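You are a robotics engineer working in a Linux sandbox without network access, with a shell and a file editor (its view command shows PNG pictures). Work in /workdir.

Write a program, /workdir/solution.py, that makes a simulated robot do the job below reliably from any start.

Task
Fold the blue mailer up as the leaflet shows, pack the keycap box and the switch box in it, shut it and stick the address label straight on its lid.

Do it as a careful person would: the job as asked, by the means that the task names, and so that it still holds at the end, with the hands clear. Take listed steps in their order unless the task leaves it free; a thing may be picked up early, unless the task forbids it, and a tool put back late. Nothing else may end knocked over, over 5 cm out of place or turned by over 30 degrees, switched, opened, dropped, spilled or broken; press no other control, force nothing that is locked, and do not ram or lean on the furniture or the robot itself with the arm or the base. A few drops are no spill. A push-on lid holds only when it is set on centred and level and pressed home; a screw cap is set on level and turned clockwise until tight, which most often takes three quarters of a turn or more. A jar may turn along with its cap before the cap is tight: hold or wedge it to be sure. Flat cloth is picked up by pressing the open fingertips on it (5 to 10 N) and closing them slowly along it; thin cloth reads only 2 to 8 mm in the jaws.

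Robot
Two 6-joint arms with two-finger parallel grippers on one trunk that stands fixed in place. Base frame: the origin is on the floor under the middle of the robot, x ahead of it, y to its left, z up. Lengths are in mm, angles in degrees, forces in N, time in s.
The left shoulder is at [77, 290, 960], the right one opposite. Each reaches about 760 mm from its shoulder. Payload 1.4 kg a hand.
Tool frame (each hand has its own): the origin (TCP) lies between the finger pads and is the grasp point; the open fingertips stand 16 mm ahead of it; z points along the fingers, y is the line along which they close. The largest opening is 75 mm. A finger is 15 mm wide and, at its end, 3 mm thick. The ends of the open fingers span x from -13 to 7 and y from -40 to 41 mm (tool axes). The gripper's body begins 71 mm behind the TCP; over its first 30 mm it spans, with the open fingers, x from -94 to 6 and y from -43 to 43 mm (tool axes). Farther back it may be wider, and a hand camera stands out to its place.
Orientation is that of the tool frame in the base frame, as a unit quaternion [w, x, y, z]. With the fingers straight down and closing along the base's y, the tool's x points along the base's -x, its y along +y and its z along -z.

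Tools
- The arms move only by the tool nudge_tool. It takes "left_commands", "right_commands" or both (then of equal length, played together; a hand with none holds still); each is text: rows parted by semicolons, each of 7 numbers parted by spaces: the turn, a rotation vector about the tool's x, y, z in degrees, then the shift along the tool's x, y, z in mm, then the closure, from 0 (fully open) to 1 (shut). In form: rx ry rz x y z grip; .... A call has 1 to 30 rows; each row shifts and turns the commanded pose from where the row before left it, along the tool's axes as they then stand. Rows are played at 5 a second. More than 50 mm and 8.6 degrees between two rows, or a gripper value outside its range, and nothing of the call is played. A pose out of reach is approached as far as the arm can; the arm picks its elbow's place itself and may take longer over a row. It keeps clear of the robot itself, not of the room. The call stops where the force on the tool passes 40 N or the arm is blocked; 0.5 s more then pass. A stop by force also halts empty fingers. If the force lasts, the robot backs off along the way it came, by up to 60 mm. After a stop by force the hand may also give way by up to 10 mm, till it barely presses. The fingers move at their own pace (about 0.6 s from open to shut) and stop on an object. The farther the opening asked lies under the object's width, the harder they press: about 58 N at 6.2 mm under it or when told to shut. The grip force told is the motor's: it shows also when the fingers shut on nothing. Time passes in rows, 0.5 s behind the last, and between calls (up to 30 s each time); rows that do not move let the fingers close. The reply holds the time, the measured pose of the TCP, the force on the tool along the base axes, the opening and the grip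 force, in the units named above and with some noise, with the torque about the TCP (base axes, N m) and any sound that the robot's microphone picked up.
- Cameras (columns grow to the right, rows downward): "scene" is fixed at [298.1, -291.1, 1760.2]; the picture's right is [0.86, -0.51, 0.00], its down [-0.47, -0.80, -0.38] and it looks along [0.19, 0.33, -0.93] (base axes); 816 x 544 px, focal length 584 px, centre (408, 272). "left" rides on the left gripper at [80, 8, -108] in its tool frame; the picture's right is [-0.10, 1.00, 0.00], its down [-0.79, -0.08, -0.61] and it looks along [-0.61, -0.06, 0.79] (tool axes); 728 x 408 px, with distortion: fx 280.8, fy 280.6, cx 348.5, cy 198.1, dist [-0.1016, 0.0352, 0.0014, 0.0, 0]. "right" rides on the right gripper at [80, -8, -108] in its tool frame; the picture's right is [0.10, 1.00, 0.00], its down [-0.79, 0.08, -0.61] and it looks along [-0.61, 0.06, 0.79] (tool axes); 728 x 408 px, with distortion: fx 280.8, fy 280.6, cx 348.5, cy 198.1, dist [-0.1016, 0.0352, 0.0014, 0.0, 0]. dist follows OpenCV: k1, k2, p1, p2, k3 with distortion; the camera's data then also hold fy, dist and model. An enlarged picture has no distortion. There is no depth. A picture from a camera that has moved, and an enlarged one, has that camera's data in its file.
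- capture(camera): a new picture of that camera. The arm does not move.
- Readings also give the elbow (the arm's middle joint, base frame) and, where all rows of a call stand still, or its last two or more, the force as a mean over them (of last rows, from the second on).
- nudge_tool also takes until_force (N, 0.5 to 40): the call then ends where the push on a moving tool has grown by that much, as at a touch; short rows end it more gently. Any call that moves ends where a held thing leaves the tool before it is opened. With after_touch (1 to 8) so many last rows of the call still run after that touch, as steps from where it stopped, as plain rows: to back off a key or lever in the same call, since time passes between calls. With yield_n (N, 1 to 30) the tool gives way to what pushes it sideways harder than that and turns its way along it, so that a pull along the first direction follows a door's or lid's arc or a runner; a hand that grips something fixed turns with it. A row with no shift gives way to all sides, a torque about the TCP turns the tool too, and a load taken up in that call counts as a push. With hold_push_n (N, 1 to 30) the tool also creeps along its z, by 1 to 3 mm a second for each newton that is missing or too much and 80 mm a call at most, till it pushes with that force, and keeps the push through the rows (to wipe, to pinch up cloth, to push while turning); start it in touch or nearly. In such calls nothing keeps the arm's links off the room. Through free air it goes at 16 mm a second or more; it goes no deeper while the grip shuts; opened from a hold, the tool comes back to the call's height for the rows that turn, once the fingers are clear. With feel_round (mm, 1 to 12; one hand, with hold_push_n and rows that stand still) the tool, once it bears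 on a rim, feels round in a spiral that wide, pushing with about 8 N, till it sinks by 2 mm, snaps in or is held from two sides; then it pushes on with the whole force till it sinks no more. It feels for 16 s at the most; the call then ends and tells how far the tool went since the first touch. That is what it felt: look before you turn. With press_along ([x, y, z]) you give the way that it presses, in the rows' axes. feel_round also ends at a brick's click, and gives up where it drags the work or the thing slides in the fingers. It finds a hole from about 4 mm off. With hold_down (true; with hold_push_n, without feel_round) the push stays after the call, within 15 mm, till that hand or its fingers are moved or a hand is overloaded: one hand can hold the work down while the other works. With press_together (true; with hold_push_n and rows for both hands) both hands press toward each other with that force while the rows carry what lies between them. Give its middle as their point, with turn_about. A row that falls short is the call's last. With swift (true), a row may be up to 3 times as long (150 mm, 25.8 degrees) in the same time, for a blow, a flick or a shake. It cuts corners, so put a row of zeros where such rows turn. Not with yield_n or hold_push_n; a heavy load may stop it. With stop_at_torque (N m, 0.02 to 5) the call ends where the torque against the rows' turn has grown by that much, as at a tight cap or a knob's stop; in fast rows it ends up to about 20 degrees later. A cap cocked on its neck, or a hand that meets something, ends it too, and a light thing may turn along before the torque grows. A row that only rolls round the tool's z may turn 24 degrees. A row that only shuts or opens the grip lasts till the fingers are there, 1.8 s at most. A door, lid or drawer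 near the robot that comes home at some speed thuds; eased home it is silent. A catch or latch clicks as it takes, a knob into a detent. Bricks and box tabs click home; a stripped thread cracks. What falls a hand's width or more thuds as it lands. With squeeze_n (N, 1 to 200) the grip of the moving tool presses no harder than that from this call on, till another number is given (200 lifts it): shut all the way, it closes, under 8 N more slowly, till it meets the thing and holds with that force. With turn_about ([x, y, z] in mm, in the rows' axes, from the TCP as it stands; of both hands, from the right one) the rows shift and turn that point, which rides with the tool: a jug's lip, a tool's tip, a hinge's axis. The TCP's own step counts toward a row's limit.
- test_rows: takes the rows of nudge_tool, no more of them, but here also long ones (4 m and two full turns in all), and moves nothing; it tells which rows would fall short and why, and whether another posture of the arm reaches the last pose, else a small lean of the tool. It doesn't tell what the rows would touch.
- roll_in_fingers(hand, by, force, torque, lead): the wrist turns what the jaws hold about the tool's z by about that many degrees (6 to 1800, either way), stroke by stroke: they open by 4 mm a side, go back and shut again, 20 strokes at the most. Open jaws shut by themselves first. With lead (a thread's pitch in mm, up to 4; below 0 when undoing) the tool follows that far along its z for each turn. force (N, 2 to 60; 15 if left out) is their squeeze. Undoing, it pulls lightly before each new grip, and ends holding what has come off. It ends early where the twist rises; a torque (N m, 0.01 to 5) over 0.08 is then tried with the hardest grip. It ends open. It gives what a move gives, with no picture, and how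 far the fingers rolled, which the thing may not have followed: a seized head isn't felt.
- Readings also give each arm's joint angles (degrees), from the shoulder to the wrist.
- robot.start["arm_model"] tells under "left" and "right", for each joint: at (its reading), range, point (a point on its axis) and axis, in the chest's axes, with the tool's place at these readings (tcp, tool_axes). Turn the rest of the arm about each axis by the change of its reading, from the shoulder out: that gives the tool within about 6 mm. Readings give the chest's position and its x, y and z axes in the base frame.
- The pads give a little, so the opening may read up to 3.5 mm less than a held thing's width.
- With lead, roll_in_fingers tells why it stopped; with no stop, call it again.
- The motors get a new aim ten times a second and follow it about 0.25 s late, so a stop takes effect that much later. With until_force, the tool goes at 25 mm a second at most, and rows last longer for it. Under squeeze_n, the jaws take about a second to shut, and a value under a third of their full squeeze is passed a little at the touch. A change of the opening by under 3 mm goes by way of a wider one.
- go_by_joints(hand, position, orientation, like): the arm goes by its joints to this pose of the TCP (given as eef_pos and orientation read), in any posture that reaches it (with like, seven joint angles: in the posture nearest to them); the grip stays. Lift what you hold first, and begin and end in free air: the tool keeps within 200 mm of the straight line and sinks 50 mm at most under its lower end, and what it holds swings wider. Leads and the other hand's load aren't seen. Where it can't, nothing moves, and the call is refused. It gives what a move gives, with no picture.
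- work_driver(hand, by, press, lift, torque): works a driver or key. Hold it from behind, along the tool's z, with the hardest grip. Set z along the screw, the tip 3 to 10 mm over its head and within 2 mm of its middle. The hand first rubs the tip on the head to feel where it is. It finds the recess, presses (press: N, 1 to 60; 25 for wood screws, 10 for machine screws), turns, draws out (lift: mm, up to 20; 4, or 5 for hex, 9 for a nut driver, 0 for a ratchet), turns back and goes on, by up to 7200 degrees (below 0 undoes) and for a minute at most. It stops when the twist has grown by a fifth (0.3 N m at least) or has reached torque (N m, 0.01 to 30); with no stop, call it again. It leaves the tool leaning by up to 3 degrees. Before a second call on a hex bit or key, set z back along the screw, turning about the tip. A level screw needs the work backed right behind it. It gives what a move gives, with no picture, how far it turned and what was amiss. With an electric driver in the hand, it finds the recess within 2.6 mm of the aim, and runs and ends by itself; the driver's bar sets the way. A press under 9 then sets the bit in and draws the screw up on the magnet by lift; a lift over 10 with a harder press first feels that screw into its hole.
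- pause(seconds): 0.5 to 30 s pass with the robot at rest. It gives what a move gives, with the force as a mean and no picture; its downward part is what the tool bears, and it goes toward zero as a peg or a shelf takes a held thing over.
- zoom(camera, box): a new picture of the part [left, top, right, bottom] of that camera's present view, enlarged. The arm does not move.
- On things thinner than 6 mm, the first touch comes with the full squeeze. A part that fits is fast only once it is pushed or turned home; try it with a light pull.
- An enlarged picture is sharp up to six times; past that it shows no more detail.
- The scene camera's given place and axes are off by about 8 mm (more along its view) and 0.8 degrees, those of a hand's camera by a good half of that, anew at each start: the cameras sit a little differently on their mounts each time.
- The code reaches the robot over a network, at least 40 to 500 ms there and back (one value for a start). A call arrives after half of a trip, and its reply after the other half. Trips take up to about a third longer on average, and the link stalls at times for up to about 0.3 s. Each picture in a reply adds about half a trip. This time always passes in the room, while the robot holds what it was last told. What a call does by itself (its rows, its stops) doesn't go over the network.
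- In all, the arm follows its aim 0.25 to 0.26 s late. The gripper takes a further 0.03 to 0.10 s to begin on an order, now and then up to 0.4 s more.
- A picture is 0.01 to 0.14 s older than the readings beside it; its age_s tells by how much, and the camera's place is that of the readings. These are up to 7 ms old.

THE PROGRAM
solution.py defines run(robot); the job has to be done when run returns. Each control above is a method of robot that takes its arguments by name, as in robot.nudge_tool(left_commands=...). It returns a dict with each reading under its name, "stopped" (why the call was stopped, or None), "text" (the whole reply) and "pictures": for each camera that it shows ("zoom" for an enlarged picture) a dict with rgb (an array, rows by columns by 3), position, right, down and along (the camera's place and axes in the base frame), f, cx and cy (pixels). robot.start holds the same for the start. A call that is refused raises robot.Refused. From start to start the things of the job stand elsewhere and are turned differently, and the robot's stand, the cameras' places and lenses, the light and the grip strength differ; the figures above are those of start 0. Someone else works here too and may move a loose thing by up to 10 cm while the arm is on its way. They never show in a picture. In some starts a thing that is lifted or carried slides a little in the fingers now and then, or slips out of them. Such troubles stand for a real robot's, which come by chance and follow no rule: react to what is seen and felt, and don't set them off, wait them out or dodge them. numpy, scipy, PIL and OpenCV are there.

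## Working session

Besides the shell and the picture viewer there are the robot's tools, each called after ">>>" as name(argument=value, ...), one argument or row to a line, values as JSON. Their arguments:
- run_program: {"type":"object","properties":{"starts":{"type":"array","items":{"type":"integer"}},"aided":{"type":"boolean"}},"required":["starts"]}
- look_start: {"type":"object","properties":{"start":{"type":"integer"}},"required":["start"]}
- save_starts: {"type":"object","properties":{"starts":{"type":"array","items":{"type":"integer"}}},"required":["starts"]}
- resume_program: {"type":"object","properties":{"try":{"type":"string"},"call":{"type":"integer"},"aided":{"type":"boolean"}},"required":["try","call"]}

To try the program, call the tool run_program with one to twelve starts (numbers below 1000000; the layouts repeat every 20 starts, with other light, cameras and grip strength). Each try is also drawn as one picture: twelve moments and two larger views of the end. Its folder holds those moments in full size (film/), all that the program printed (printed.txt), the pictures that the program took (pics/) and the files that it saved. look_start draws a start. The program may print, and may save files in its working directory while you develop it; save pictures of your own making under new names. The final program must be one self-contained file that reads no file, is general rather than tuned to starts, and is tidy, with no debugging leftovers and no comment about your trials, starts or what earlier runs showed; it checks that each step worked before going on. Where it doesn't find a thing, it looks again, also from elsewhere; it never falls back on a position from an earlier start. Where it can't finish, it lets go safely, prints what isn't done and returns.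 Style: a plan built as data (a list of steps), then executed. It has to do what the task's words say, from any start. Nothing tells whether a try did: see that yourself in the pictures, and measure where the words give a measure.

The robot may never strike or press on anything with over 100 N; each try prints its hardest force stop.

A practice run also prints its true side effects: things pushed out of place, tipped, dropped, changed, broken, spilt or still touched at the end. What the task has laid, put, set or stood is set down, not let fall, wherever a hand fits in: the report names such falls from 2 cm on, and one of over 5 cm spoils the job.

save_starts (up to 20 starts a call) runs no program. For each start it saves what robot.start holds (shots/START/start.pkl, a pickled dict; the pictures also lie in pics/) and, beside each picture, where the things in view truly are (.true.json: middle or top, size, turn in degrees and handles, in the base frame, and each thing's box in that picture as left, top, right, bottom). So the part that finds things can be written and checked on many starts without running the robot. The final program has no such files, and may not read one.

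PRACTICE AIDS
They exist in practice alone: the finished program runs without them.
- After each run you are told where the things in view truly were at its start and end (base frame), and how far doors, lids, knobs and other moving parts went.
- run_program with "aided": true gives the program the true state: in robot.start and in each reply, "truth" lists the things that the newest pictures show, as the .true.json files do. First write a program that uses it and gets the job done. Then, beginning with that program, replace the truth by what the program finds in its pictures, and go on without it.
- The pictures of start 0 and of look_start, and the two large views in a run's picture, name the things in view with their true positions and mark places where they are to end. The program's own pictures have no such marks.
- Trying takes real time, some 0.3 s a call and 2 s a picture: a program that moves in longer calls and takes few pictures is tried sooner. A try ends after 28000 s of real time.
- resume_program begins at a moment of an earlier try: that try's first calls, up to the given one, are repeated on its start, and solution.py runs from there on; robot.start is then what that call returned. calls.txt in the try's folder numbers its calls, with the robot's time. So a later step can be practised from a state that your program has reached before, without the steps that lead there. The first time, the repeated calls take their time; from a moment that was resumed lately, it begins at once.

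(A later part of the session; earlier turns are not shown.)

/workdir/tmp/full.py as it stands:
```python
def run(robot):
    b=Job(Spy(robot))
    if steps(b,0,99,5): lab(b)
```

```bash
cd /workdir && cat src/bench.py
```

```text
# ---------------------------------------------------------------- working at the table

Site = collections.namedtuple("Site", "place room score")
LEAST_ROOM = -3.0    # room is counted from a safe distance, so a little less than none will do
USUAL_SITE = np.array([380.0, 70, -90])
SITE_STEP = np.array([15, 15, 7.5])
SITE_GRID = np.moveaxis(np.mgrid[-10:10, -12:13, -10:11], 0, -1) * SITE_STEP


def sites_round(now):
    """A grid of sites all over the table, one of whose yaws is that of a given site."""
    return USUAL_SITE + SITE_GRID + wrap(now - USUAL_SITE, SITE_STEP[2]) * Z


def cell_of(grid, sites):
    return tuple(np.round((sites - grid[0, 0, 0]) / SITE_STEP).clip(0, np.subtract(grid.shape[:3], 1)).astype(int).T)


def narrowest(gaps, start, turning):
    """For each cell of a grid, the narrowest gap on the widest way to it."""
    least = np.full(gaps.shape, -1000.0)
    least[start] = 1000
    for _ in range(60):
        least = np.maximum(least, np.minimum(ndimage.maximum_filter(least, (3, 3, 1 + 2 * turning)), gaps))
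    return least


def clearest_way(grid, gaps, here, there, turning):
    """Sites that lead from one to another, as straight as wide gaps allow."""
    line = np.linspace(here, there, 20) / SITE_STEP
    aside = cdist(grid.reshape(-1, 3) / SITE_STEP, line).min(1).reshape(gaps.shape)
    tolls, costs = 1 + aside / 4 + (14 - gaps).clip(min=0) ** 2 / 20, np.full(gaps.shape, np.inf)
    costs[cell_of(grid, there)] = 0
    for _ in range(60):
        costs = np.minimum(costs, ndimage.minimum_filter(costs, (3, 3, 1 + 2 * turning)) + tolls)
    way = [grid[cell_of(grid, here)]]
    while 0 < costs[cell_of(grid, way[-1])] < np.inf:
        near = (np.abs(grid - way[-1]) < SITE_STEP * (1.5, 1.5, 0.5 + turning)).all(-1)
        way.append(grid[near][costs[near].argmin()])
    way = np.array([here, *way[1:-1], there])
    return [here, *(way[:-2] + 2 * way[1:-1] + way[2:]) / 4, there]


def parking(side, eye):
    """The tool's pose, out of the way, at which an arm hides least of the table from an eye."""
    spots = np.mgrid[200:701:25, -330:371:25, 750:751].reshape(3, -1).T
    weights = np.exp(-((spots[:, :2] - (400, 40)) ** 2).sum(1) / 250 ** 2)
    postures = [np.array([-swing, 0, 92, 78, 90, 0.0]) for swing in range(20, 91, 10)]
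    hidden = [weights @ shaded(eye, spots, shading_balls(side, q, JAWS)) / weights.sum() - q[0] / 5000 for q in postures]
    return forward(side, postures[np.argmin(hidden)])[0]


class Bench(Body):
    """The robot at its table: it looks at the mailer, and moves in a thing's frame, clear of what stands there."""

    def __init__(self, robot):
        super().__init__(robot)
        self.things, self.least_room = {}, LEAST_ROOM
        self.doubts = [{}]    # the sets of angles, one of which holds if the present stroke fails
        self.berth = NO_LOAD    # balls that the mailer has to keep clear of
        self.exits = {side: [] for side in SIGN}
        self.charted = None, None
        self.springs = {}    # for a hand, the angles to which creases spring back when it lets go
        self.parking = {side: parking(side, self.lenses["scene"].told[:3, 3]) for side in SIGN}

    def angle(self, crease):
        return self.belief.get(crease)[0]

    def card(self):
        return apply(self.belief.mailer(), card_points(self.belief.angles()))

    def blocks(self, but=None):
        return [thing for name, thing in self.things.items() if name != but] + panel_blocks(self.belief.mailer(), self.belief.angles())

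    def support(self, points):
        return self.things["clutter"].support(points).min(-1)

    # Planning

    def posture(self, side, aim, frame):
        """The room to an arm's limits at an aim, its balls, and its balls as the motors are told it."""
        q, room = inverse(side, inv(self.belief.base(side)) @ frame @ aim.T)
        read = q - self.belief.bend(side, USUAL_TORQUE)
        led = read + yielding(side, q, frame[..., :3, :3] @ aim.force)
        return np.minimum(room, range_room(read)), arm_balls(side, q, aim.opening), arm_balls(side, led, aim.opening)

    def margin(self, side, aims, frame, partner=None, blocks=None):
        """How much room (mm or degrees) a stroke has to the arm's limits, the things, the table's edge and the other hand's aim.

        frame may be a stack of frames.
        """
        gaps, blocks = [], TRUNK + (blocks or list(self.things.values()))
        for aim in aims:
            room, balls, led = self.posture(side, aim, frame)
            gaps += [room - 3, clearance(balls, blocks) - 5 - self.shyness, clearance(led, TRUNK) - 19 - self.shyness]
            if aim.force[2] < -4:
                gaps.append(self.support(balls[..., :4, :3]))
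            if partner:
                _, others, others_led = self.posture(OTHER[side], partner, frame)
                gaps += [arm_gap(led, others) - 18 - self.shyness, arm_gap(led, others_led) - 4]
        return np.min(gaps, 0)

    def freedom(self, sites):
        """How much room the mailer has at some sites, to the things and the table's edge."""
        card = apply(standing(sites, 8), card_points(self.belief.angles()))
        gap = np.min([block.distance(card).min(-1) for block in [TRUNK[0], *self.things.values()]], 0)
        return np.min([gap, 4 * gap, self.support(apply(standing(sites), rectangle(60, 50)))], 0)

    def chart(self):
        """The mailer's room at each site of the grid."""
        state = [*self.belief.x, *self.things.values()]
        if state != self.charted[0]:
            grid = sites_round(self.belief.get("mailer"))
            self.charted = state, np.array([self.freedom(sites.reshape(-1, 3)) for sites in grid]).reshape(grid.shape[:3])
        return self.charted[1]

    def best_site(self, now, gaps, dragged, best, enough=16.0):
        """The site at which the least of some gaps (functions of sites) is widest, that gap and a score; near sites count for more."""
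        sites = np.r_[[now], sites_round(now).reshape(-1, 3)]
        costs = sum(np.linalg.norm((sites - site) * (1, 1, 3), axis=1) / 50 for site in (now, USUAL_SITE))
        costs += dragged * 10 * np.abs(sites - now)[:, 2]
        costs[0] -= 3
        choice = None
        for batch in np.split(np.argsort(costs), [1, 50, 250, 1000, 3000]):
            least = np.full(len(batch), enough)
            for gap in gaps:
                if len(batch) and enough - costs[batch[0]] > best:
                    least = np.minimum(least, gap(sites[batch]))
                hopeful = (least - costs[batch] > best) & (least > self.least_room)
                batch, least = batch[hopeful], least[hopeful]
            if len(batch):
                i = np.argmax(least - costs[batch])
                best, choice = least[i] - costs[batch[i]], (sites[batch[i]], least[i])
        return choice and Site(*choice, best)

    def site_for(self, work, dragged=False, best=-40.0, stay=False, chart=None):
        """The best site of the mailer for some strokes, and its score. Each is given as a hand, its aims and the other hand's aim.

        A mailer that is dragged under the fingertips hardly turns. chart is the room on the way, if it is less than the mailer's own.
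        """
        def room(side, aim, partner):
            return lambda sites: self.margin(side, [aim], standing(sites), partner)

        def berth(sites):
            frames = standing(sites)
            middles = (self.berth[:, :3] - frames[:, None, :3, 3]) @ frames[:, :3, :3]
            return np.min([block.distance(middles) - self.berth[:, 3] for block in panel_blocks(np.eye(4), self.belief.angles())], (0, 2)) - 20

        now = self.belief.get("mailer")
        gaps = [room(side, aim, None) for side, aims, _ in work for aim in aims[::-1]] + [self.freedom]
        gaps += [room(side, aim, partner) for side, aims, partner in work if partner for aim in aims] + [berth] * bool(len(self.berth))
        if stay:
            return Site(now, min(gap(now[None])[0] for gap in gaps), 0)
        grid = sites_round(now)
        passage = narrowest(self.chart() if chart is None else chart, cell_of(grid, now), not dragged) + 10 - min(self.freedom(now), 0)
        return self.best_site(now, [lambda sites: passage[cell_of(grid, sites)]] + gaps, dragged, best)

    # Moving

    def reach(self, side, aims, frame=None):
        """Take a hand to the first aim of a stroke; the other hand makes room if it is free."""
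        self.leave(side)
        arm, other = self.arms[side], OTHER[side]
        arm.frame = self.belief.mailer() if frame is None else frame
        aims = [aim.placed(arm.frame) for aim in aims]
        if not self.exits[other] and clearance(np.array([self.balls(side, aim) for aim in aims]), [], self.balls(other)).min() < 30:
            self.park(other)
        self.travel(side, aims[0], self.blocks())

    def approach(self, side, aims):
        """Reach a stroke's first aim and see from there where the mailer is."""
        self.reach(side, aims)
        if not self.look(side) and self.belief.fit.wrong and not self.exits[OTHER[side]]:
            self.belief.loosen("mailer", (15, 15, 6))
            if not self.look(side):
                raise Trouble("the mailer isn't where it was")
        self.arms[side].frame = self.belief.mailer()

    def stroke(self, side, aims, speed=80.0):
        self.move(side, [aim.placed(self.arms[side].frame) for aim in aims], speed)

    def lead(self, side, aims, speed, most=22.0):
        """Make a stroke that leads a flap. If the fingertips fall too far behind, the flap has caught: they go back the way they came."""
        for count in range(3, len(aims) + 3, 3):
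            self.stroke(side, aims[count - 3:count], speed)
            if self.lag(side) > most:
                self.stroke(side, aims[:count][-2::-1], 100)
                raise Trouble("the flap caught on something")

    def pinch(self, side, aims, force):
        """Play one row for each aim, with jaws that squeeze this hard; gives their opening."""
        aims = [aim.placed(self.arms[side].frame) for aim in aims]
        self.play(side, [(aim, self.belief.joints(side, aim.T)) for aim in aims], squeeze_n=force)
        return self.arms[side].opening

    def grasp(self, side, aim, force, least):
        """Let the jaws close till they bear on something or their opening is under least; gives the opening."""
        for _ in range(4):
            if self.pinch(side, [aim] * 2, force) < least or self.arms[side].squeeze > force / 2:
                break
        return self.arms[side].opening

    def take_hold(self, hold):
        self.approach(hold.side, hold.way)
        self.close_on(hold)

    def close_on(self, hold):
        side, aim = hold.side, hold.aim
        self.exits[side] = [(0, 0, 0), hold.outside]
        if hold.force:
            self.stroke(side, [hold.way[0], aim.but(8 * Z), aim.but(1.5 * Z), aim.but(1.5 * Z, force=-hold.force * Z), aim.but(1.5 * Z, force=hold.way[1].force)], 110)
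            return
        self.stroke(side, hold.way, 100)
        self.settle(side)
        if not 1 < self.pinch(side, [aim.but(opening=opening) for opening in (24, 11, 0, 0, 0)], 50) < 6:
            raise Trouble(f"the {side} hand didn't get hold of the card")
        self.belief.loosen("mailer", (4, 4, 1.5))
        self.springs[side] = {crease: max(self.angle(crease), 0.62 * angle) for crease, angle in hold.bends.items()}
        for crease, angle in hold.bends.items():
            self.belief.expect(crease, angle, 5)

    def leave(self, side, opening=0.0):
        """Let go of the card, if a hand holds it."""
        arm, shifts, self.exits[side] = self.arms[side], self.exits[side], []
        for crease, angle in self.springs.pop(side, {}).items():
            self.belief.expect(crease, angle, 5)
        if shifts:
            opening = max(opening, arm.aim.opening, 34.0 * (arm.aim.opening < arm.opening - 0.7))
            with contextlib.suppress(Stopped):
                self.move(side, [arm.aim.but(arm.frame[:3, :3] @ shift, opening) for shift in shifts], 150)

    def withdraw(self, side):
        """Let go, and draw a hand out from among the card, wherever a stroke has left it."""
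        self.leave(side)
        aim = self.arms[side].aim
        ways = [aim.but()] + [aim.back(back).but(up * Z) for back, up in ((40, 10), (70, 10), (40, 50), (0, 80))]
        ways = [way for way in ways if inverse(side, way.T)[1] > 0 and clearance(self.balls(side, way), TRUNK, self.balls(OTHER[side])) > 0]
        for way in sorted(ways, key=lambda way: -min(clearance(self.balls(side, way), self.blocks()), 10)):
            with contextlib.suppress(Stopped):
                return self.move(side, [way], 120)

    def park(self, side):
        self.leave(side)
        if np.linalg.norm(self.arms[side].aim.T[:3, 3] - self.parking[side][:3, 3]) > 40:
            self.travel(side, Aim(self.parking[side], self.arms[side].aim.opening), self.blocks())

    def release(self, side, shift):
        """Open the jaws a little round a load that has been set down, and draw them away."""
        arm = self.arms[side]
        arm.load, opening = NO_LOAD, min(arm.opening + 10, JAWS)
        self.move(side, [arm.aim.but(), arm.aim.but(opening=opening), arm.aim.but(shift, opening)], 150)

    def let_go(self):
        """Put a box back where it came from, and take both hands off the work and out of the way."""
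        for side, arm in self.arms.items():
            self.withdraw(side)
            if len(arm.load) and arm.origin:
                self.travel(side, arm.origin.but(35 * Z), self.blocks())
                self.move(side, [arm.origin], 80)
                self.release(side, 45 * Z)
        for side in SIGN:
            self.park(side)

    def drag(self, side, sites):
        """Take what a hand grips or presses on over the table, from site to site."""
        arm, moves = self.arms[side], standing(sites) @ inv(standing(sites[0]))
        start, poses = arm.aim, moves @ arm.aim.T
        pulls = [-0.55 * start.force[2] * unit(step) for step in np.gradient(poses[:, :3, 3], axis=0)]
        self.move(side, [Aim(T, start.opening, start.force + pull) for T, pull in zip(poses, pulls)] + [start.placed(moves[-1])], 120)
        arm.frame = moves[-1] @ arm.frame

    def carry(self, side, work):
        """Take the mailer to a site for some work, with the hand that grips it or presses on it."""
        arm = self.arms[side]
        for count in range(4):
            now, start = self.belief.get("mailer"), arm.aim
            if count and self.site_for(work, stay=True).room > 6:
                return
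            grid, held = sites_round(now), [start.placed(inv(standing(now)))]
            reach = np.array([self.margin(side, held, standing(sites.reshape(-1, 3))) for sites in grid]).reshape(grid.shape[:3])
            chart = np.minimum(self.chart(), reach + 2 - min(self.margin(side, held, standing(now)), 0))
            site = self.site_for(work + [(side, held, None)], start.force.any(), chart=chart)
            if not site:
                raise NoRoom
            if np.allclose(site.place, now):
                return
            if not self.exits[OTHER[side]]:
                self.park(OTHER[side])
            self.drag(side, clearest_way(grid, chart, now, site.place, not start.force.any()))
            doubt = 0.15 * (site.place - now) * start.force.any()
            self.belief.x[self.belief.index["mailer"]] = site.place - doubt
            self.belief.loosen("mailer", (8, 8, 4) + np.abs(doubt))
            if not self.look("scene") and start.force.any() and not self.search_near(80):
                raise Trouble("the mailer didn't come along")

    # Looking

    def look(self, name, scans=None, outcomes=({},)):
        """Bring the belief up to date from one picture. Gives whether the mailer and the creases in scans were seen.

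        scans names creases and the angles that each may have; outcomes are whole sets of angles, of which one holds.
        """
        view = self.picture(name, self.card() if name == "scene" else None, 30)
        before = {side: self.belief.tool(side, arm.wanted) for side, arm in self.arms.items()}
        for crease in CREASES:
            self.belief.loosen(crease, 1.5 * (abs(self.angle(crease)) > 1))
        trials = [self.belief.supposing(outcome) for outcome in outcomes]
        best = max(trials, key=lambda trial: (trial.see_mailer(view), trial.fit.score))
        self.belief.fit, seen = best.fit, best.fit.good
        if not seen:
            return False
        self.belief = best
        for crease, candidates in (scans or {}).items():
            angle = scan_crease(view, inv(self.camera(view)) @ best.mailer(), best.angles(), crease, candidates)
            if angle is None:
                seen = False
            elif abs(angle - self.angle(crease)) > 4:
                best.expect(crease, angle, 2)
        for side, arm in self.arms.items():
            change = best.tool(side, arm.wanted) @ inv(before[side])
            arm.aim, arm.frame = arm.aim.placed(change), change @ arm.frame
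        return seen

    def peer(self, side, point, distance=110.0, skip=0):
        """Take a hand to where its camera has a good view of a point; False if it can't."""
        frame = pose(standing(WORKSPACE)[:3, :3], point)
        aims = [hand(side, (0, 0, 0), (azimuth, 0, lean), JAWS).back(distance) for lean in (5, 25, 45) for azimuth in (0, 45, 90)]
        aims = [aim for aim in aims if self.margin(side, [aim], frame) > 10 and clearance(self.balls(side, aim.placed(frame)), self.blocks()) > 15]
        if len(aims) > skip:
            self.reach(side, [aims[skip]], frame)
        return len(aims) > skip

    def unshade(self, points, share=0.2):
        """Park the free arms that hide more than a share of some points from the scene camera."""
        for side, arm in self.arms.items():
            if not self.exits[side] and shaded(self.lenses["scene"].told[:3, 3], points, shading_balls(side, arm.q, arm.opening)).mean() > share:
                self.park(side)

    def inspect(self, side, scans=None, outcomes=({},)):
        """Look at the mailer with one camera after another, till it and the creases in scans are seen."""
        self.belief.loosen("mailer", (4, 4, 2))
        if self.look(side, scans, outcomes):
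            return
        self.belief.loosen("mailer", (10, 10, 4))
        self.unshade(self.card())
        if self.look("scene", scans, outcomes):
            return
        self.locate()
        for skip, side in itertools.product((0, 2), SIGN):
            if self.peer(side, apply(self.belief.mailer(), (0, 0, 50)), skip=skip) and self.look(side, scans, outcomes):
                return
        raise Trouble("the mailer can't be made out")

    def confirm(self, side, creases, least, most, complaint):
        """See that creases are folded at least so far; if they don't seem to be, a second look from elsewhere decides."""
        scans = {crease: np.arange(0, most + 1, 2.0) for crease in creases}
        for again in (False, True):
            if again:
                self.peer(side, apply(self.belief.mailer(), (0, 0, 50)))
                for crease in creases:
                    self.belief.loosen(crease, 5)
            self.inspect(side, scans)
            self.doubts = [{}]
            if min(map(self.angle, creases)) >= least:
                return
        raise Trouble(complaint)

    def locate(self):
        """Search for the mailer with both arms out of the way."""
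        self.let_go()
        return self.search_near(130)

    def search_near(self, span):
        """Search the scene camera's picture for the mailer, round its last place."""
        belief = self.belief
        view = self.picture("scene", self.card(), span + 20)
        finds = [find_mailer(view, self.camera(view), belief.mailer(), {**belief.angles(), **doubt}, span, np.arange(-40, 41, 4)) for doubt in self.doubts]
        belief.expect("mailer", site_of(max(finds, key=lambda find: find[1])[0]), (8, 8, 3))
        for crease in CREASES:
            belief.loosen(crease, 4 * (abs(self.angle(crease)) > 1))
        return self.look("scene", outcomes=self.doubts)
```

```bash
cd /workdir && time W=160 ./dry 0 9 | tail -70
```

```text
0 cpu 34 robot s 571
9 cpu 53 robot s 683 
  pack switch box: slider[100. -40.]:0
real	0m53.808s
user	1m27.396s
sys	0m0.278s
```

```bash
cd /workdir && cp -r src src_v7 && sed -i 's/steps(b,0,99,5)/steps(b,0,99,8)/' tmp/full.py && ./mk tmp/full.py
```

```text
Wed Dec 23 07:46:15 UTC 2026
```

>>> run_program(
  starts=[62,68,69,75,79,61,67,77,11,14,50,46],
  aided=true,
)

```text
start 62: the program ran to its end; ended at 1091 s after 608 calls; force stops 0; side effects: none; picture: runs/133_start62/film.png
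truly, at the start (base frame, mm): blue mailer middle [239.0, 103.0, 741.0], turned -79.0 degrees; keycap box middle [356.0, 335.0, 748.0], turned 178.0 degrees; blue mailer inside top [243.0, 104.0, 743.0], turned -79.0 degrees; switch box middle [217.0, -183.0, 748.0], turned 100.0 degrees; address label middle [354.0, -130.0, 815.0], turned -121.0 degrees; blue mailer right inner wall middle [271.0, -66.0, 741.0], turned to -0.0 degrees (shut 90.0, open 0.0); blue mailer right wall top middle [266.0, -35.0, 741.0], turned to -0.0 degrees (shut 90.0, open 0.0); blue mailer right outer wall middle [260.0, -4.0, 741.0], turned to -0.0 degrees (shut 90.0, open 0.0); blue mailer right back ear middle [334.0, 20.0, 741.0], turned to 0.0 degrees (shut 90.0, open 0.0); blue mailer right front ear middle [182.0, -9.0, 741.0], turned to -0.0 degrees (shut 90.0, open 0.0); label feeder middle [390.0, -152.0, 777.0], turned -121.0 degrees; blue mailer left back ear middle [297.0, 215.0, 741.0], turned to 0.0 degrees (shut 90.0, open 0.0); blue mailer left lid wing middle [376.0, 220.0, 741.0], turned to 0.0 degrees (shut 90.0, open 0.0); blue mailer left outer wall middle [219.0, 210.0, 741.0], turned to -0.0 degrees (shut 90.0, open 0.0); blue mailer left wall top middle [213.0, 241.0, 741.0], turned to -0.0 degrees (shut 90.0, open 0.0); blue mailer right lid wing middle [410.0, 44.0, 741.0], turned to 0.0 degrees (shut 90.0, open 0.0)
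truly, at the end (base frame, mm): blue mailer middle [395.0, 88.0, 741.0], turned -64.0 degrees; address label middle [402.0, 65.0, 798.0], turned -64.0 degrees; blue plug middle [341.0, 464.0, 748.0], turned 90.0 degrees; red plug middle [293.0, 464.0, 748.0], turned 90.0 degrees; yellow plug middle [245.0, 488.0, 748.0], turned 90.0 degrees; chip heat sink middle [445.0, -395.0, 748.0], turned -90.0 degrees; processor middle [445.0, -465.0, 757.0], turned -90.0 degrees; green plug middle [197.0, 488.0, 748.0], turned 90.0 degrees; blue mailer left wall top middle [360.0, 157.0, 799.0], turned to 82.8 degrees (shut 90.0, open 0.0); blue mailer left outer wall middle [359.0, 160.0, 770.0], turned to 89.5 degrees (shut 90.0, open 0.0); blue mailer left lid wing middle [365.0, 150.0, 776.0], turned to 89.9 degrees (shut 90.0, open 0.0); blue mailer left inner wall middle [362.0, 154.0, 772.0], turned to 96.4 degrees (shut 90.0, open 0.0); label feeder middle [390.0, -152.0, 777.0], turned -121.0 degrees; blue mailer left front ear middle [334.0, 144.0, 770.0], turned to 89.5 degrees (shut 90.0, open 0.0); processor cooler middle [555.0, -465.0, 761.0], turned -90.0 degrees; cooler fan middle [555.0, -375.0, 747.0], turned -90.0 degrees
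truly, parts that move: blue mailer right inner wall turns from 90 (shut) to 0 (open) degrees: -0 at the start, -0 to 110.7 on the way, 91.8 at the end; blue mailer right wall top turns from 90 (shut) to 0 (open) degrees: -0 at the start, -0 to 88.2 on the way, 87.5 at the end; blue mailer right outer wall turns from 90 (shut) to 0 (open) degrees: -0 at the start, -0.1 to 90.6 on the way, 89.5 at the end; blue mailer right back ear turns from 90 (shut) to 0 (open) degrees: 0 at the start, -4.3 to 159 on the way, 89.4 at the end; blue mailer right front ear turns from 90 (shut) to 0 (open) degrees: -0 at the start, -23.1 to 163.5 on the way, 89.5 at the end; blue mailer left back ear turns from 90 (shut) to 0 (open) degrees: 0 at the start, -1.2 to 162.2 on the way, 89.4 at the end; blue mailer left lid wing turns from 90 (shut) to 0 (open) degrees: 0 at the start, -0.8 to 161.9 on the way, 89.9 at the end; blue mailer left outer wall turns from 90 (shut) to 0 (open) degrees: -0 at the start, -0 to 90.9 on the way, 89.5 at the end

start 68: the program ran to its end; ended at 1052 s after 629 calls; force stops 3, the hardest at 40 N; side effects: none; picture: runs/133_start68/film.png
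truly, at the start (base frame, mm): blue mailer middle [345.0, 106.0, 741.0], turned -128.0 degrees; keycap box middle [542.0, 237.0, 748.0], turned 1.0 degrees; blue mailer inside top [348.0, 104.0, 743.0], turned -128.0 degrees; switch box middle [242.0, -207.0, 748.0], turned -69.0 degrees; address label middle [375.0, -178.0, 815.0], turned -120.0 degrees; blue mailer left front ear middle [345.0, 232.0, 741.0], turned to -0.0 degrees (shut 90.0, open 0.0); blue mailer left outer wall middle [412.0, 192.0, 741.0], turned to -0.0 degrees (shut 90.0, open 0.0); blue mailer front wall middle [283.0, 154.0, 741.0], turned to 0.0 degrees (shut 90.0, open 0.0); label feeder middle [413.0, -200.0, 777.0], turned -120.0 degrees; blue mailer left wall top middle [432.0, 217.0, 741.0], turned to -0.0 degrees (shut 90.0, open 0.0); blue mailer right back ear middle [346.0, -20.0, 741.0], turned to 0.0 degrees (shut 90.0, open 0.0); blue mailer right inner wall middle [240.0, -29.0, 741.0], turned to -0.0 degrees (shut 90.0, open 0.0); blue mailer right wall top middle [259.0, -5.0, 741.0], turned to -0.0 degrees (shut 90.0, open 0.0); blue mailer right lid wing middle [414.0, -61.0, 741.0], turned to 0.0 degrees (shut 90.0, open 0.0); blue mailer left inner wall middle [451.0, 241.0, 741.0], turned to -0.0 degrees (shut 90.0, open 0.0); blue mailer left back ear middle [467.0, 136.0, 741.0], turned to 0.0 degrees (shut 90.0, open 0.0)
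truly, at the end (base frame, mm): blue mailer middle [387.0, 85.0, 741.0], turned -65.0 degrees; address label middle [395.0, 69.0, 797.0], turned -65.0 degrees; blue mailer lid middle [395.0, 89.0, 796.0], turned to 99.8 degrees (shut 90.0, open 0.0); blue mailer right wall top middle [420.0, 15.0, 799.0], turned to 86.6 degrees (shut 90.0, open 0.0); blue mailer left wall top middle [355.0, 155.0, 799.0], turned to 83.3 degrees (shut 90.0, open 0.0); blue mailer tuck flap middle [348.0, 67.0, 769.0], turned to 78.7 degrees (shut 90.0, open 0.0); blue mailer front wall middle [341.0, 64.0, 770.0], turned to 89.1 degrees (shut 90.0, open 0.0); blue mailer right lid wing middle [425.0, 27.0, 775.0], turned to 90.6 degrees (shut 90.0, open 0.0); blue mailer left lid wing middle [367.0, 152.0, 775.0], turned to 88.9 degrees (shut 90.0, open 0.0); blue mailer back wall middle [436.0, 108.0, 770.0], turned to 82.8 degrees (shut 90.0, open 0.0); blue mailer right inner wall middle [418.0, 18.0, 771.0], turned to 92.7 degrees (shut 90.0, open 0.0); blue mailer left inner wall middle [356.0, 152.0, 772.0], turned to 96.0 degrees (shut 90.0, open 0.0); blue mailer right outer wall middle [421.0, 12.0, 770.0], turned to 89.5 degrees (shut 90.0, open 0.0); blue mailer right front ear middle [393.0, 3.0, 769.0], turned to 89.4 degrees (shut 90.0, open 0.0); blue mailer left outer wall middle [353.0, 158.0, 770.0], turned to 89.5 degrees (shut 90.0, open 0.0); blue mailer left front ear middle [329.0, 143.0, 769.0], turned to 89.4 degrees (shut 90.0, open 0.0)
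truly, parts that move: blue mailer left front ear turns from 90 (shut) to 0 (open) degrees: -0 at the start, -29.2 to 164.6 on the way, 89.4 at the end; blue mailer left outer wall turns from 90 (shut) to 0 (open) degrees: -0 at the start, -0 to 90.9 on the way, 89.5 at the end; blue mailer front wall turns from 90 (shut) to 0 (open) degrees: 0 at the start, 0 to 147.3 on the way, 89.1 at the end; blue mailer left wall top turns from 90 (shut) to 0 (open) degrees: -0 at the start, -0 to 95 on the way, 83.3 at the end; blue mailer right back ear turns from 90 (shut) to 0 (open) degrees: 0 at the start, -5.7 to 160.2 on the way, 89.6 at the end; blue mailer right inner wall turns from 90 (shut) to 0 (open) degrees: -0 at the start, -0 to 112.2 on the way, 92.7 at the end; blue mailer right wall top turns from 90 (shut) to 0 (open) degrees: -0 at the start, -0 to 88.4 on the way, 86.6 at the end; blue mailer right lid wing turns from 90 (shut) to 0 (open) degrees: 0 at the start, -1.1 to 162.2 on the way, 90.6 at the end

start 69: the program ran to its end; ended at 1315 s after 696 calls; force stops 1, the hardest at 40 N; side effects: none; picture: runs/133_start69/film.png
truly, at the start (base frame, mm): blue mailer middle [317.0, 11.0, 741.0], turned -77.0 degrees; keycap box middle [559.0, 189.0, 748.0], turned 117.0 degrees; blue mailer inside top [321.0, 12.0, 743.0], turned -77.0 degrees; switch box middle [251.0, -333.0, 748.0], turned 101.0 degrees; address label middle [383.0, -243.0, 815.0], turned -101.0 degrees; blue mailer front wall middle [241.0, -7.0, 741.0], turned to 0.0 degrees (shut 90.0, open 0.0); blue mailer left front ear middle [220.0, 90.0, 741.0], turned to -0.0 degrees (shut 90.0, open 0.0); blue mailer left outer wall middle [293.0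, 117.0, 741.0], turned to -0.0 degrees (shut 90.0, open 0.0); blue mailer left wall top middle [286.0, 148.0, 741.0], turned to -0.0 degrees (shut 90.0, open 0.0); blue mailer left back ear middle [371.0, 124.0, 741.0], turned to 0.0 degrees (shut 90.0, open 0.0); blue mailer left inner wall middle [279.0, 178.0, 741.0], turned to -0.0 degrees (shut 90.0, open 0.0); blue mailer back wall middle [395.0, 28.0, 741.0], turned to -0.0 degrees (shut 90.0, open 0.0); blue mailer right front ear middle [264.0, -103.0, 741.0], turned to -0.0 degrees (shut 90.0, open 0.0); blue mailer right outer wall middle [341.0, -96.0, 741.0], turned to -0.0 degrees (shut 90.0, open 0.0); blue mailer right back ear middle [415.0, -69.0, 741.0], turned to 0.0 degrees (shut 90.0, open 0.0); blue mailer right wall top middle [348.0, -127.0, 741.0], turned to -0.0 degrees (shut 90.0, open 0.0)
truly, at the end (base frame, mm): blue mailer middle [425.0, 70.0, 741.0], turned -62.0 degrees; blue mailer inside top [428.0, 71.0, 743.0], turned -62.0 degrees; address label middle [443.0, 59.0, 798.0], turned -61.0 degrees; red plug middle [293.0, 314.0, 748.0], turned 90.0 degrees; blue plug middle [341.0, 314.0, 748.0], turned 89.0 degrees; yellow plug middle [245.0, 338.0, 748.0], turned 90.0 degrees; label feeder middle [425.0, -252.0, 777.0], turned -101.0 degrees; green plug middle [197.0, 338.0, 748.0], turned 90.0 degrees; chip heat sink middle [445.0, -545.0, 748.0], turned -90.0 degrees; blue mailer left wall top middle [388.0, 138.0, 799.0], turned to 84.3 degrees (shut 90.0, open 0.0); blue mailer left outer wall middle [387.0, 141.0, 770.0], turned to 89.5 degrees (shut 90.0, open 0.0); blue mailer left inner wall middle [390.0, 134.0, 772.0], turned to 95.0 degrees (shut 90.0, open 0.0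); blue mailer left lid wing middle [394.0, 130.0, 776.0], turned to 93.6 degrees (shut 90.0, open 0.0); blue mailer left front ear middle [363.0, 124.0, 769.0], turned to 89.4 degrees (shut 90.0, open 0.0); processor middle [445.0, -615.0, 757.0], turned -90.0 degrees; processor rest middle [445.0, -615.0, 747.0], turned -90.0 degrees
truly, parts that move: blue mailer front wall turns from 90 (shut) to 0 (open) degrees: 0 at the start, 0 to 142.6 on the way, 89 at the end; blue mailer left front ear turns from 90 (shut) to 0 (open) degrees: -0 at the start, -17.4 to 165.3 on the way, 89.4 at the end; blue mailer left outer wall turns from 90 (shut) to 0 (open) degrees: -0 at the start, -1.8 to 91.7 on the way, 89.5 at the end; blue mailer left wall top turns from 90 (shut) to 0 (open) degrees: -0 at the start, -0 to 93 on the way, 84.3 at the end; blue mailer left back ear turns from 90 (shut) to 0 (open) degrees: 0 at the start, -4 to 155 on the way, 89.4 at the end; blue mailer left inner wall turns from 90 (shut) to 0 (open) degrees: -0 at the start, -0 to 111.2 on the way, 95 at the end; blue mailer back wall turns from 90 (shut) to 0 (open) degrees: -0 at the start, -0 to 137.5 on the way, 91.3 at the end; blue mailer right front ear turns from 90 (shut) to 0 (open) degrees: -0 at the start, -17.4 to 157.7 on the way, 89.4 at the end

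start 75: the program ran to its end; ended at 1194 s after 627 calls; force stops 0; side effects: none; picture: runs/133_start75/film.png
truly, at the start (base frame, mm): blue mailer middle [294.0, 21.0, 741.0], turned -68.0 degrees; keycap box middle [425.0, 252.0, 748.0], turned 174.0 degrees; blue mailer inside top [298.0, 22.0, 743.0], turned -68.0 degrees; switch box middle [214.0, -161.0, 748.0], turned 29.0 degrees; address label middle [431.0, -185.0, 815.0], turned -96.0 degrees; label feeder middle [474.0, -190.0, 777.0], turned -96.0 degrees; blue mailer left back ear middle [329.0, 141.0, 741.0], turned to 0.0 degrees (shut 90.0, open 0.0); blue mailer left outer wall middle [253.0, 122.0, 741.0], turned to -0.0 degrees (shut 90.0, open 0.0); blue mailer right inner wall middle [359.0, -139.0, 741.0], turned to -0.0 degrees (shut 90.0, open 0.0); blue mailer left wall top middle [241.0, 151.0, 741.0], turned to -0.0 degrees (shut 90.0, open 0.0); blue mailer right wall top middle [347.0, -110.0, 741.0], turned to -0.0 degrees (shut 90.0, open 0.0); blue mailer left inner wall middle [229.0, 180.0, 741.0], turned to -0.0 degrees (shut 90.0, open 0.0); blue mailer left lid wing middle [406.0, 163.0, 741.0], turned to 0.0 degrees (shut 90.0, open 0.0); blue mailer back wall middle [367.0, 50.0, 741.0], turned to -0.0 degrees (shut 90.0, open 0.0); blue mailer right outer wall middle [335.0, -80.0, 741.0], turned to -0.0 degrees (shut 90.0, open 0.0); blue mailer left front ear middle [185.0, 83.0, 741.0], turned to -0.0 degrees (shut 90.0, open 0.0)
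truly, at the end (base frame, mm): blue mailer inside top [385.0, 45.0, 743.0], turned -55.0 degrees; address label middle [391.0, 28.0, 798.0], turned -55.0 degrees; red plug middle [293.0, 364.0, 748.0], turned 90.0 degrees; blue plug middle [341.0, 364.0, 748.0], turned 90.0 degrees; yellow plug middle [245.0, 388.0, 748.0], turned 90.0 degrees; green plug middle [197.0, 388.0, 748.0], turned 90.0 degrees; chip heat sink middle [445.0, -495.0, 748.0], turned -90.0 degrees; processor middle [445.0, -565.0, 757.0], turned -90.0 degrees; processor rest middle [445.0, -565.0, 747.0], turned -90.0 degrees; label feeder middle [474.0, -190.0, 777.0], turned -96.0 degrees; blue mailer left wall top middle [338.0, 106.0, 799.0], turned to 81.8 degrees (shut 90.0, open 0.0); cooler fan middle [555.0, -475.0, 747.0], turned -90.0 degrees; blue mailer left outer wall middle [336.0, 109.0, 770.0], turned to 89.5 degrees (shut 90.0, open 0.0); blue mailer left inner wall middle [340.0, 103.0, 772.0], turned to 97.4 degrees (shut 90.0, open 0.0); blue mailer left lid wing middle [344.0, 99.0, 776.0], turned to 92.1 degrees (shut 90.0, open 0.0); processor cooler middle [555.0, -565.0, 761.0], turned -90.0 degrees
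truly, parts that move: blue mailer left back ear turns from 90 (shut) to 0 (open) degrees: 0 at the start, -2.6 to 170.5 on the way, 89.4 at the end; blue mailer left outer wall turns from 90 (shut) to 0 (open) degrees: -0 at the start, -0.3 to 92.2 on the way, 89.5 at the end; blue mailer right inner wall turns from 90 (shut) to 0 (open) degrees: -0 at the start, -0 to 110.9 on the way, 89.8 at the end; blue mailer left wall top turns from 90 (shut) to 0 (open) degrees: -0 at the start, -0.1 to 86.1 on the way, 81.8 at the end; blue mailer right wall top turns from 90 (shut) to 0 (open) degrees: -0 at the start, -0 to 97.1 on the way, 89.5 at the end; blue mailer left inner wall turns from 90 (shut) to 0 (open) degrees: -0 at the start, -0.2 to 112.8 on the way, 97.4 at the end; blue mailer left lid wing turns from 90 (shut) to 0 (open) degrees: 0 at the start, -0.4 to 163.4 on the way, 92.1 at the end; blue mailer back wall turns from 90 (shut) to 0 (open) degrees: -0 at the start, -0.2 to 135.9 on the way, 91.3 at the end

start 79: the program ran to its end; ended at 944 s after 531 calls; force stops 0; side effects: none; picture: runs/133_start79/film.png
truly, at the start (base frame, mm): blue mailer middle [313.0, 106.0, 741.0], turned -77.0 degrees; keycap box middle [495.0, 354.0, 748.0], turned -173.0 degrees; blue mailer inside top [317.0, 107.0, 743.0], turned -77.0 degrees; switch box middle [224.0, -182.0, 748.0], turned 13.0 degrees; address label middle [410.0, -171.0, 815.0], turned -92.0 degrees; blue mailer right inner wall middle [351.0, -61.0, 741.0], turned to -0.0 degrees (shut 90.0, open 0.0); blue mailer left back ear middle [367.0, 220.0, 741.0], turned to 0.0 degrees (shut 90.0, open 0.0); blue mailer right wall top middle [344.0, -31.0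, 741.0], turned to -0.0 degrees (shut 90.0, open 0.0); blue mailer left outer wall middle [289.0, 212.0, 741.0], turned to -0.0 degrees (shut 90.0, open 0.0); blue mailer left wall top middle [282.0, 243.0, 741.0], turned to -0.0 degrees (shut 90.0, open 0.0); blue mailer right outer wall middle [337.0, 0.0, 741.0], turned to -0.0 degrees (shut 90.0, open 0.0); blue mailer left inner wall middle [275.0, 274.0, 741.0], turned to -0.0 degrees (shut 90.0, open 0.0); blue mailer right front ear middle [259.0, -8.0, 741.0], turned to -0.0 degrees (shut 90.0, open 0.0); blue mailer back wall middle [390.0, 124.0, 741.0], turned to -0.0 degrees (shut 90.0, open 0.0); label feeder middle [453.0, -173.0, 777.0], turned -92.0 degrees; blue mailer left lid wing middle [446.0, 228.0, 741.0], turned to 0.0 degrees (shut 90.0, open 0.0)
truly, at the end (base frame, mm): blue mailer middle [402.0, 57.0, 741.0], turned -61.0 degrees; address label middle [410.0, 46.0, 798.0], turned -61.0 degrees; red plug middle [293.0, 464.0, 748.0], turned 90.0 degrees; blue plug middle [341.0, 464.0, 748.0], turned 90.0 degrees; yellow plug middle [245.0, 488.0, 748.0], turned 90.0 degrees; chip heat sink middle [445.0, -395.0, 748.0], turned -90.0 degrees; processor middle [445.0, -465.0, 757.0], turned -90.0 degrees; green plug middle [197.0, 488.0, 748.0], turned 90.0 degrees; blue mailer left wall top middle [364.0, 125.0, 799.0], turned to 83.8 degrees (shut 90.0, open 0.0); label feeder middle [453.0, -173.0, 777.0], turned -92.0 degrees; processor cooler middle [555.0, -465.0, 761.0], turned -90.0 degrees; cooler fan middle [555.0, -375.0, 747.0], turned -90.0 degrees; blue mailer left outer wall middle [362.0, 128.0, 770.0], turned to 89.5 degrees (shut 90.0, open 0.0); blue mailer left inner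 wall middle [366.0, 121.0, 772.0], turned to 95.4 degrees (shut 90.0, open 0.0); blue mailer left lid wing middle [370.0, 117.0, 776.0], turned to 93.4 degrees (shut 90.0, open 0.0); blue mailer left front ear middle [338.0, 110.0, 770.0], turned to 89.4 degrees (shut 90.0, open 0.0)
truly, parts that move: blue mailer right inner wall turns from 90 (shut) to 0 (open) degrees: -0 at the start, -0 to 111.7 on the way, 95.1 at the end; blue mailer left back ear turns from 90 (shut) to 0 (open) degrees: 0 at the start, -1.3 to 155.4 on the way, 89.4 at the end; blue mailer right wall top turns from 90 (shut) to 0 (open) degrees: -0 at the start, -0 to 88.5 on the way, 84.2 at the end; blue mailer left outer wall turns from 90 (shut) to 0 (open) degrees: -0 at the start, -0 to 91.3 on the way, 89.5 at the end; blue mailer left wall top turns from 90 (shut) to 0 (open) degrees: -0 at the start, -0 to 94.9 on the way, 83.8 at the end; blue mailer right outer wall turns from 90 (shut) to 0 (open) degrees: -0 at the start, -0.1 to 90.8 on the way, 89.5 at the end; blue mailer left inner wall turns from 90 (shut) to 0 (open) degrees: -0 at the start, -0 to 109.5 on the way, 95.4 at the end; blue mailer right front ear turns from 90 (shut) to 0 (open) degrees: -0 at the start, -23.7 to 162.2 on the way, 89.4 at the end

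start 61: the program ran to its end; ended at 867 s after 416 calls; force stops 0; side effects: none; picture: runs/133_start61/film.png
truly, at the start (base frame, mm): blue mailer middle [301.0, 117.0, 741.0], turned -98.0 degrees; keycap box middle [474.0, 331.0, 748.0], turned 14.0 degrees; blue mailer inside top [305.0, 116.0, 743.0], turned -98.0 degrees; switch box middle [236.0, -167.0, 748.0], turned -58.0 degrees; address label middle [356.0, -173.0, 815.0], turned -61.0 degrees; blue mailer right inner wall middle [277.0, -53.0, 741.0], turned to -0.0 degrees (shut 90.0, open 0.0); blue mailer left outer wall middle [316.0, 225.0, 741.0], turned to -0.0 degrees (shut 90.0, open 0.0); blue mailer left wall top middle [320.0, 256.0, 741.0], turned to -0.0 degrees (shut 90.0, open 0.0); blue mailer right wall top middle [281.0, -23.0, 741.0], turned to -0.0 degrees (shut 90.0, open 0.0); blue mailer left inner wall middle [325.0, 287.0, 741.0], turned to -0.0 degrees (shut 90.0, open 0.0); blue mailer right outer wall middle [285.0, 9.0, 741.0], turned to -0.0 degrees (shut 90.0, open 0.0); blue mailer left back ear middle [391.0, 204.0, 741.0], turned to 0.0 degrees (shut 90.0, open 0.0); blue mailer left front ear middle [238.0, 226.0, 741.0], turned to -0.0 degrees (shut 90.0, open 0.0); blue mailer right front ear middle [210.0, 30.0, 741.0], turned to -0.0 degrees (shut 90.0, open 0.0); label feeder middle [393.0, -152.0, 777.0], turned -61.0 degrees; blue mailer right back ear middle [364.0, 8.0, 741.0], turned to 0.0 degrees (shut 90.0, open 0.0)
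truly, at the end (base frame, mm): blue mailer middle [370.0, 106.0, 741.0], turned -92.0 degrees; keycap box middle [373.0, 136.0, 751.0], turned -92.0 degrees; blue mailer inside top [374.0, 106.0, 743.0], turned -92.0 degrees; switch box middle [265.0, -200.0, 748.0], turned -46.0 degrees; address label middle [356.0, -173.0, 815.0], turned -61.0 degrees; blue mailer left lid wing middle [430.0, 194.0, 847.0], turned to -0.5 degrees (shut 90.0, open 0.0); blue plug middle [341.0, 464.0, 748.0], turned 90.0 degrees; red plug middle [293.0, 464.0, 748.0], turned 90.0 degrees; chip heat sink middle [445.0, -395.0, 748.0], turned -90.0 degrees; processor middle [445.0, -465.0, 757.0], turned -90.0 degrees; yellow plug middle [245.0, 488.0, 748.0], turned 90.0 degrees; blue mailer left wall top middle [373.0, 184.0, 799.0], turned to 79.8 degrees (shut 90.0, open 0.0); blue mailer tuck flap middle [427.0, 104.0, 921.0], turned to 5.7 degrees (shut 90.0, open 0.0); green plug middle [197.0, 488.0, 748.0], turned 90.0 degrees; blue mailer left front ear middle [342.0, 185.0, 770.0], turned to 89.4 degrees (shut 90.0, open 0.0); blue mailer left outer wall middle [373.0, 187.0, 770.0], turned to 89.6 degrees (shut 90.0, open 0.0)
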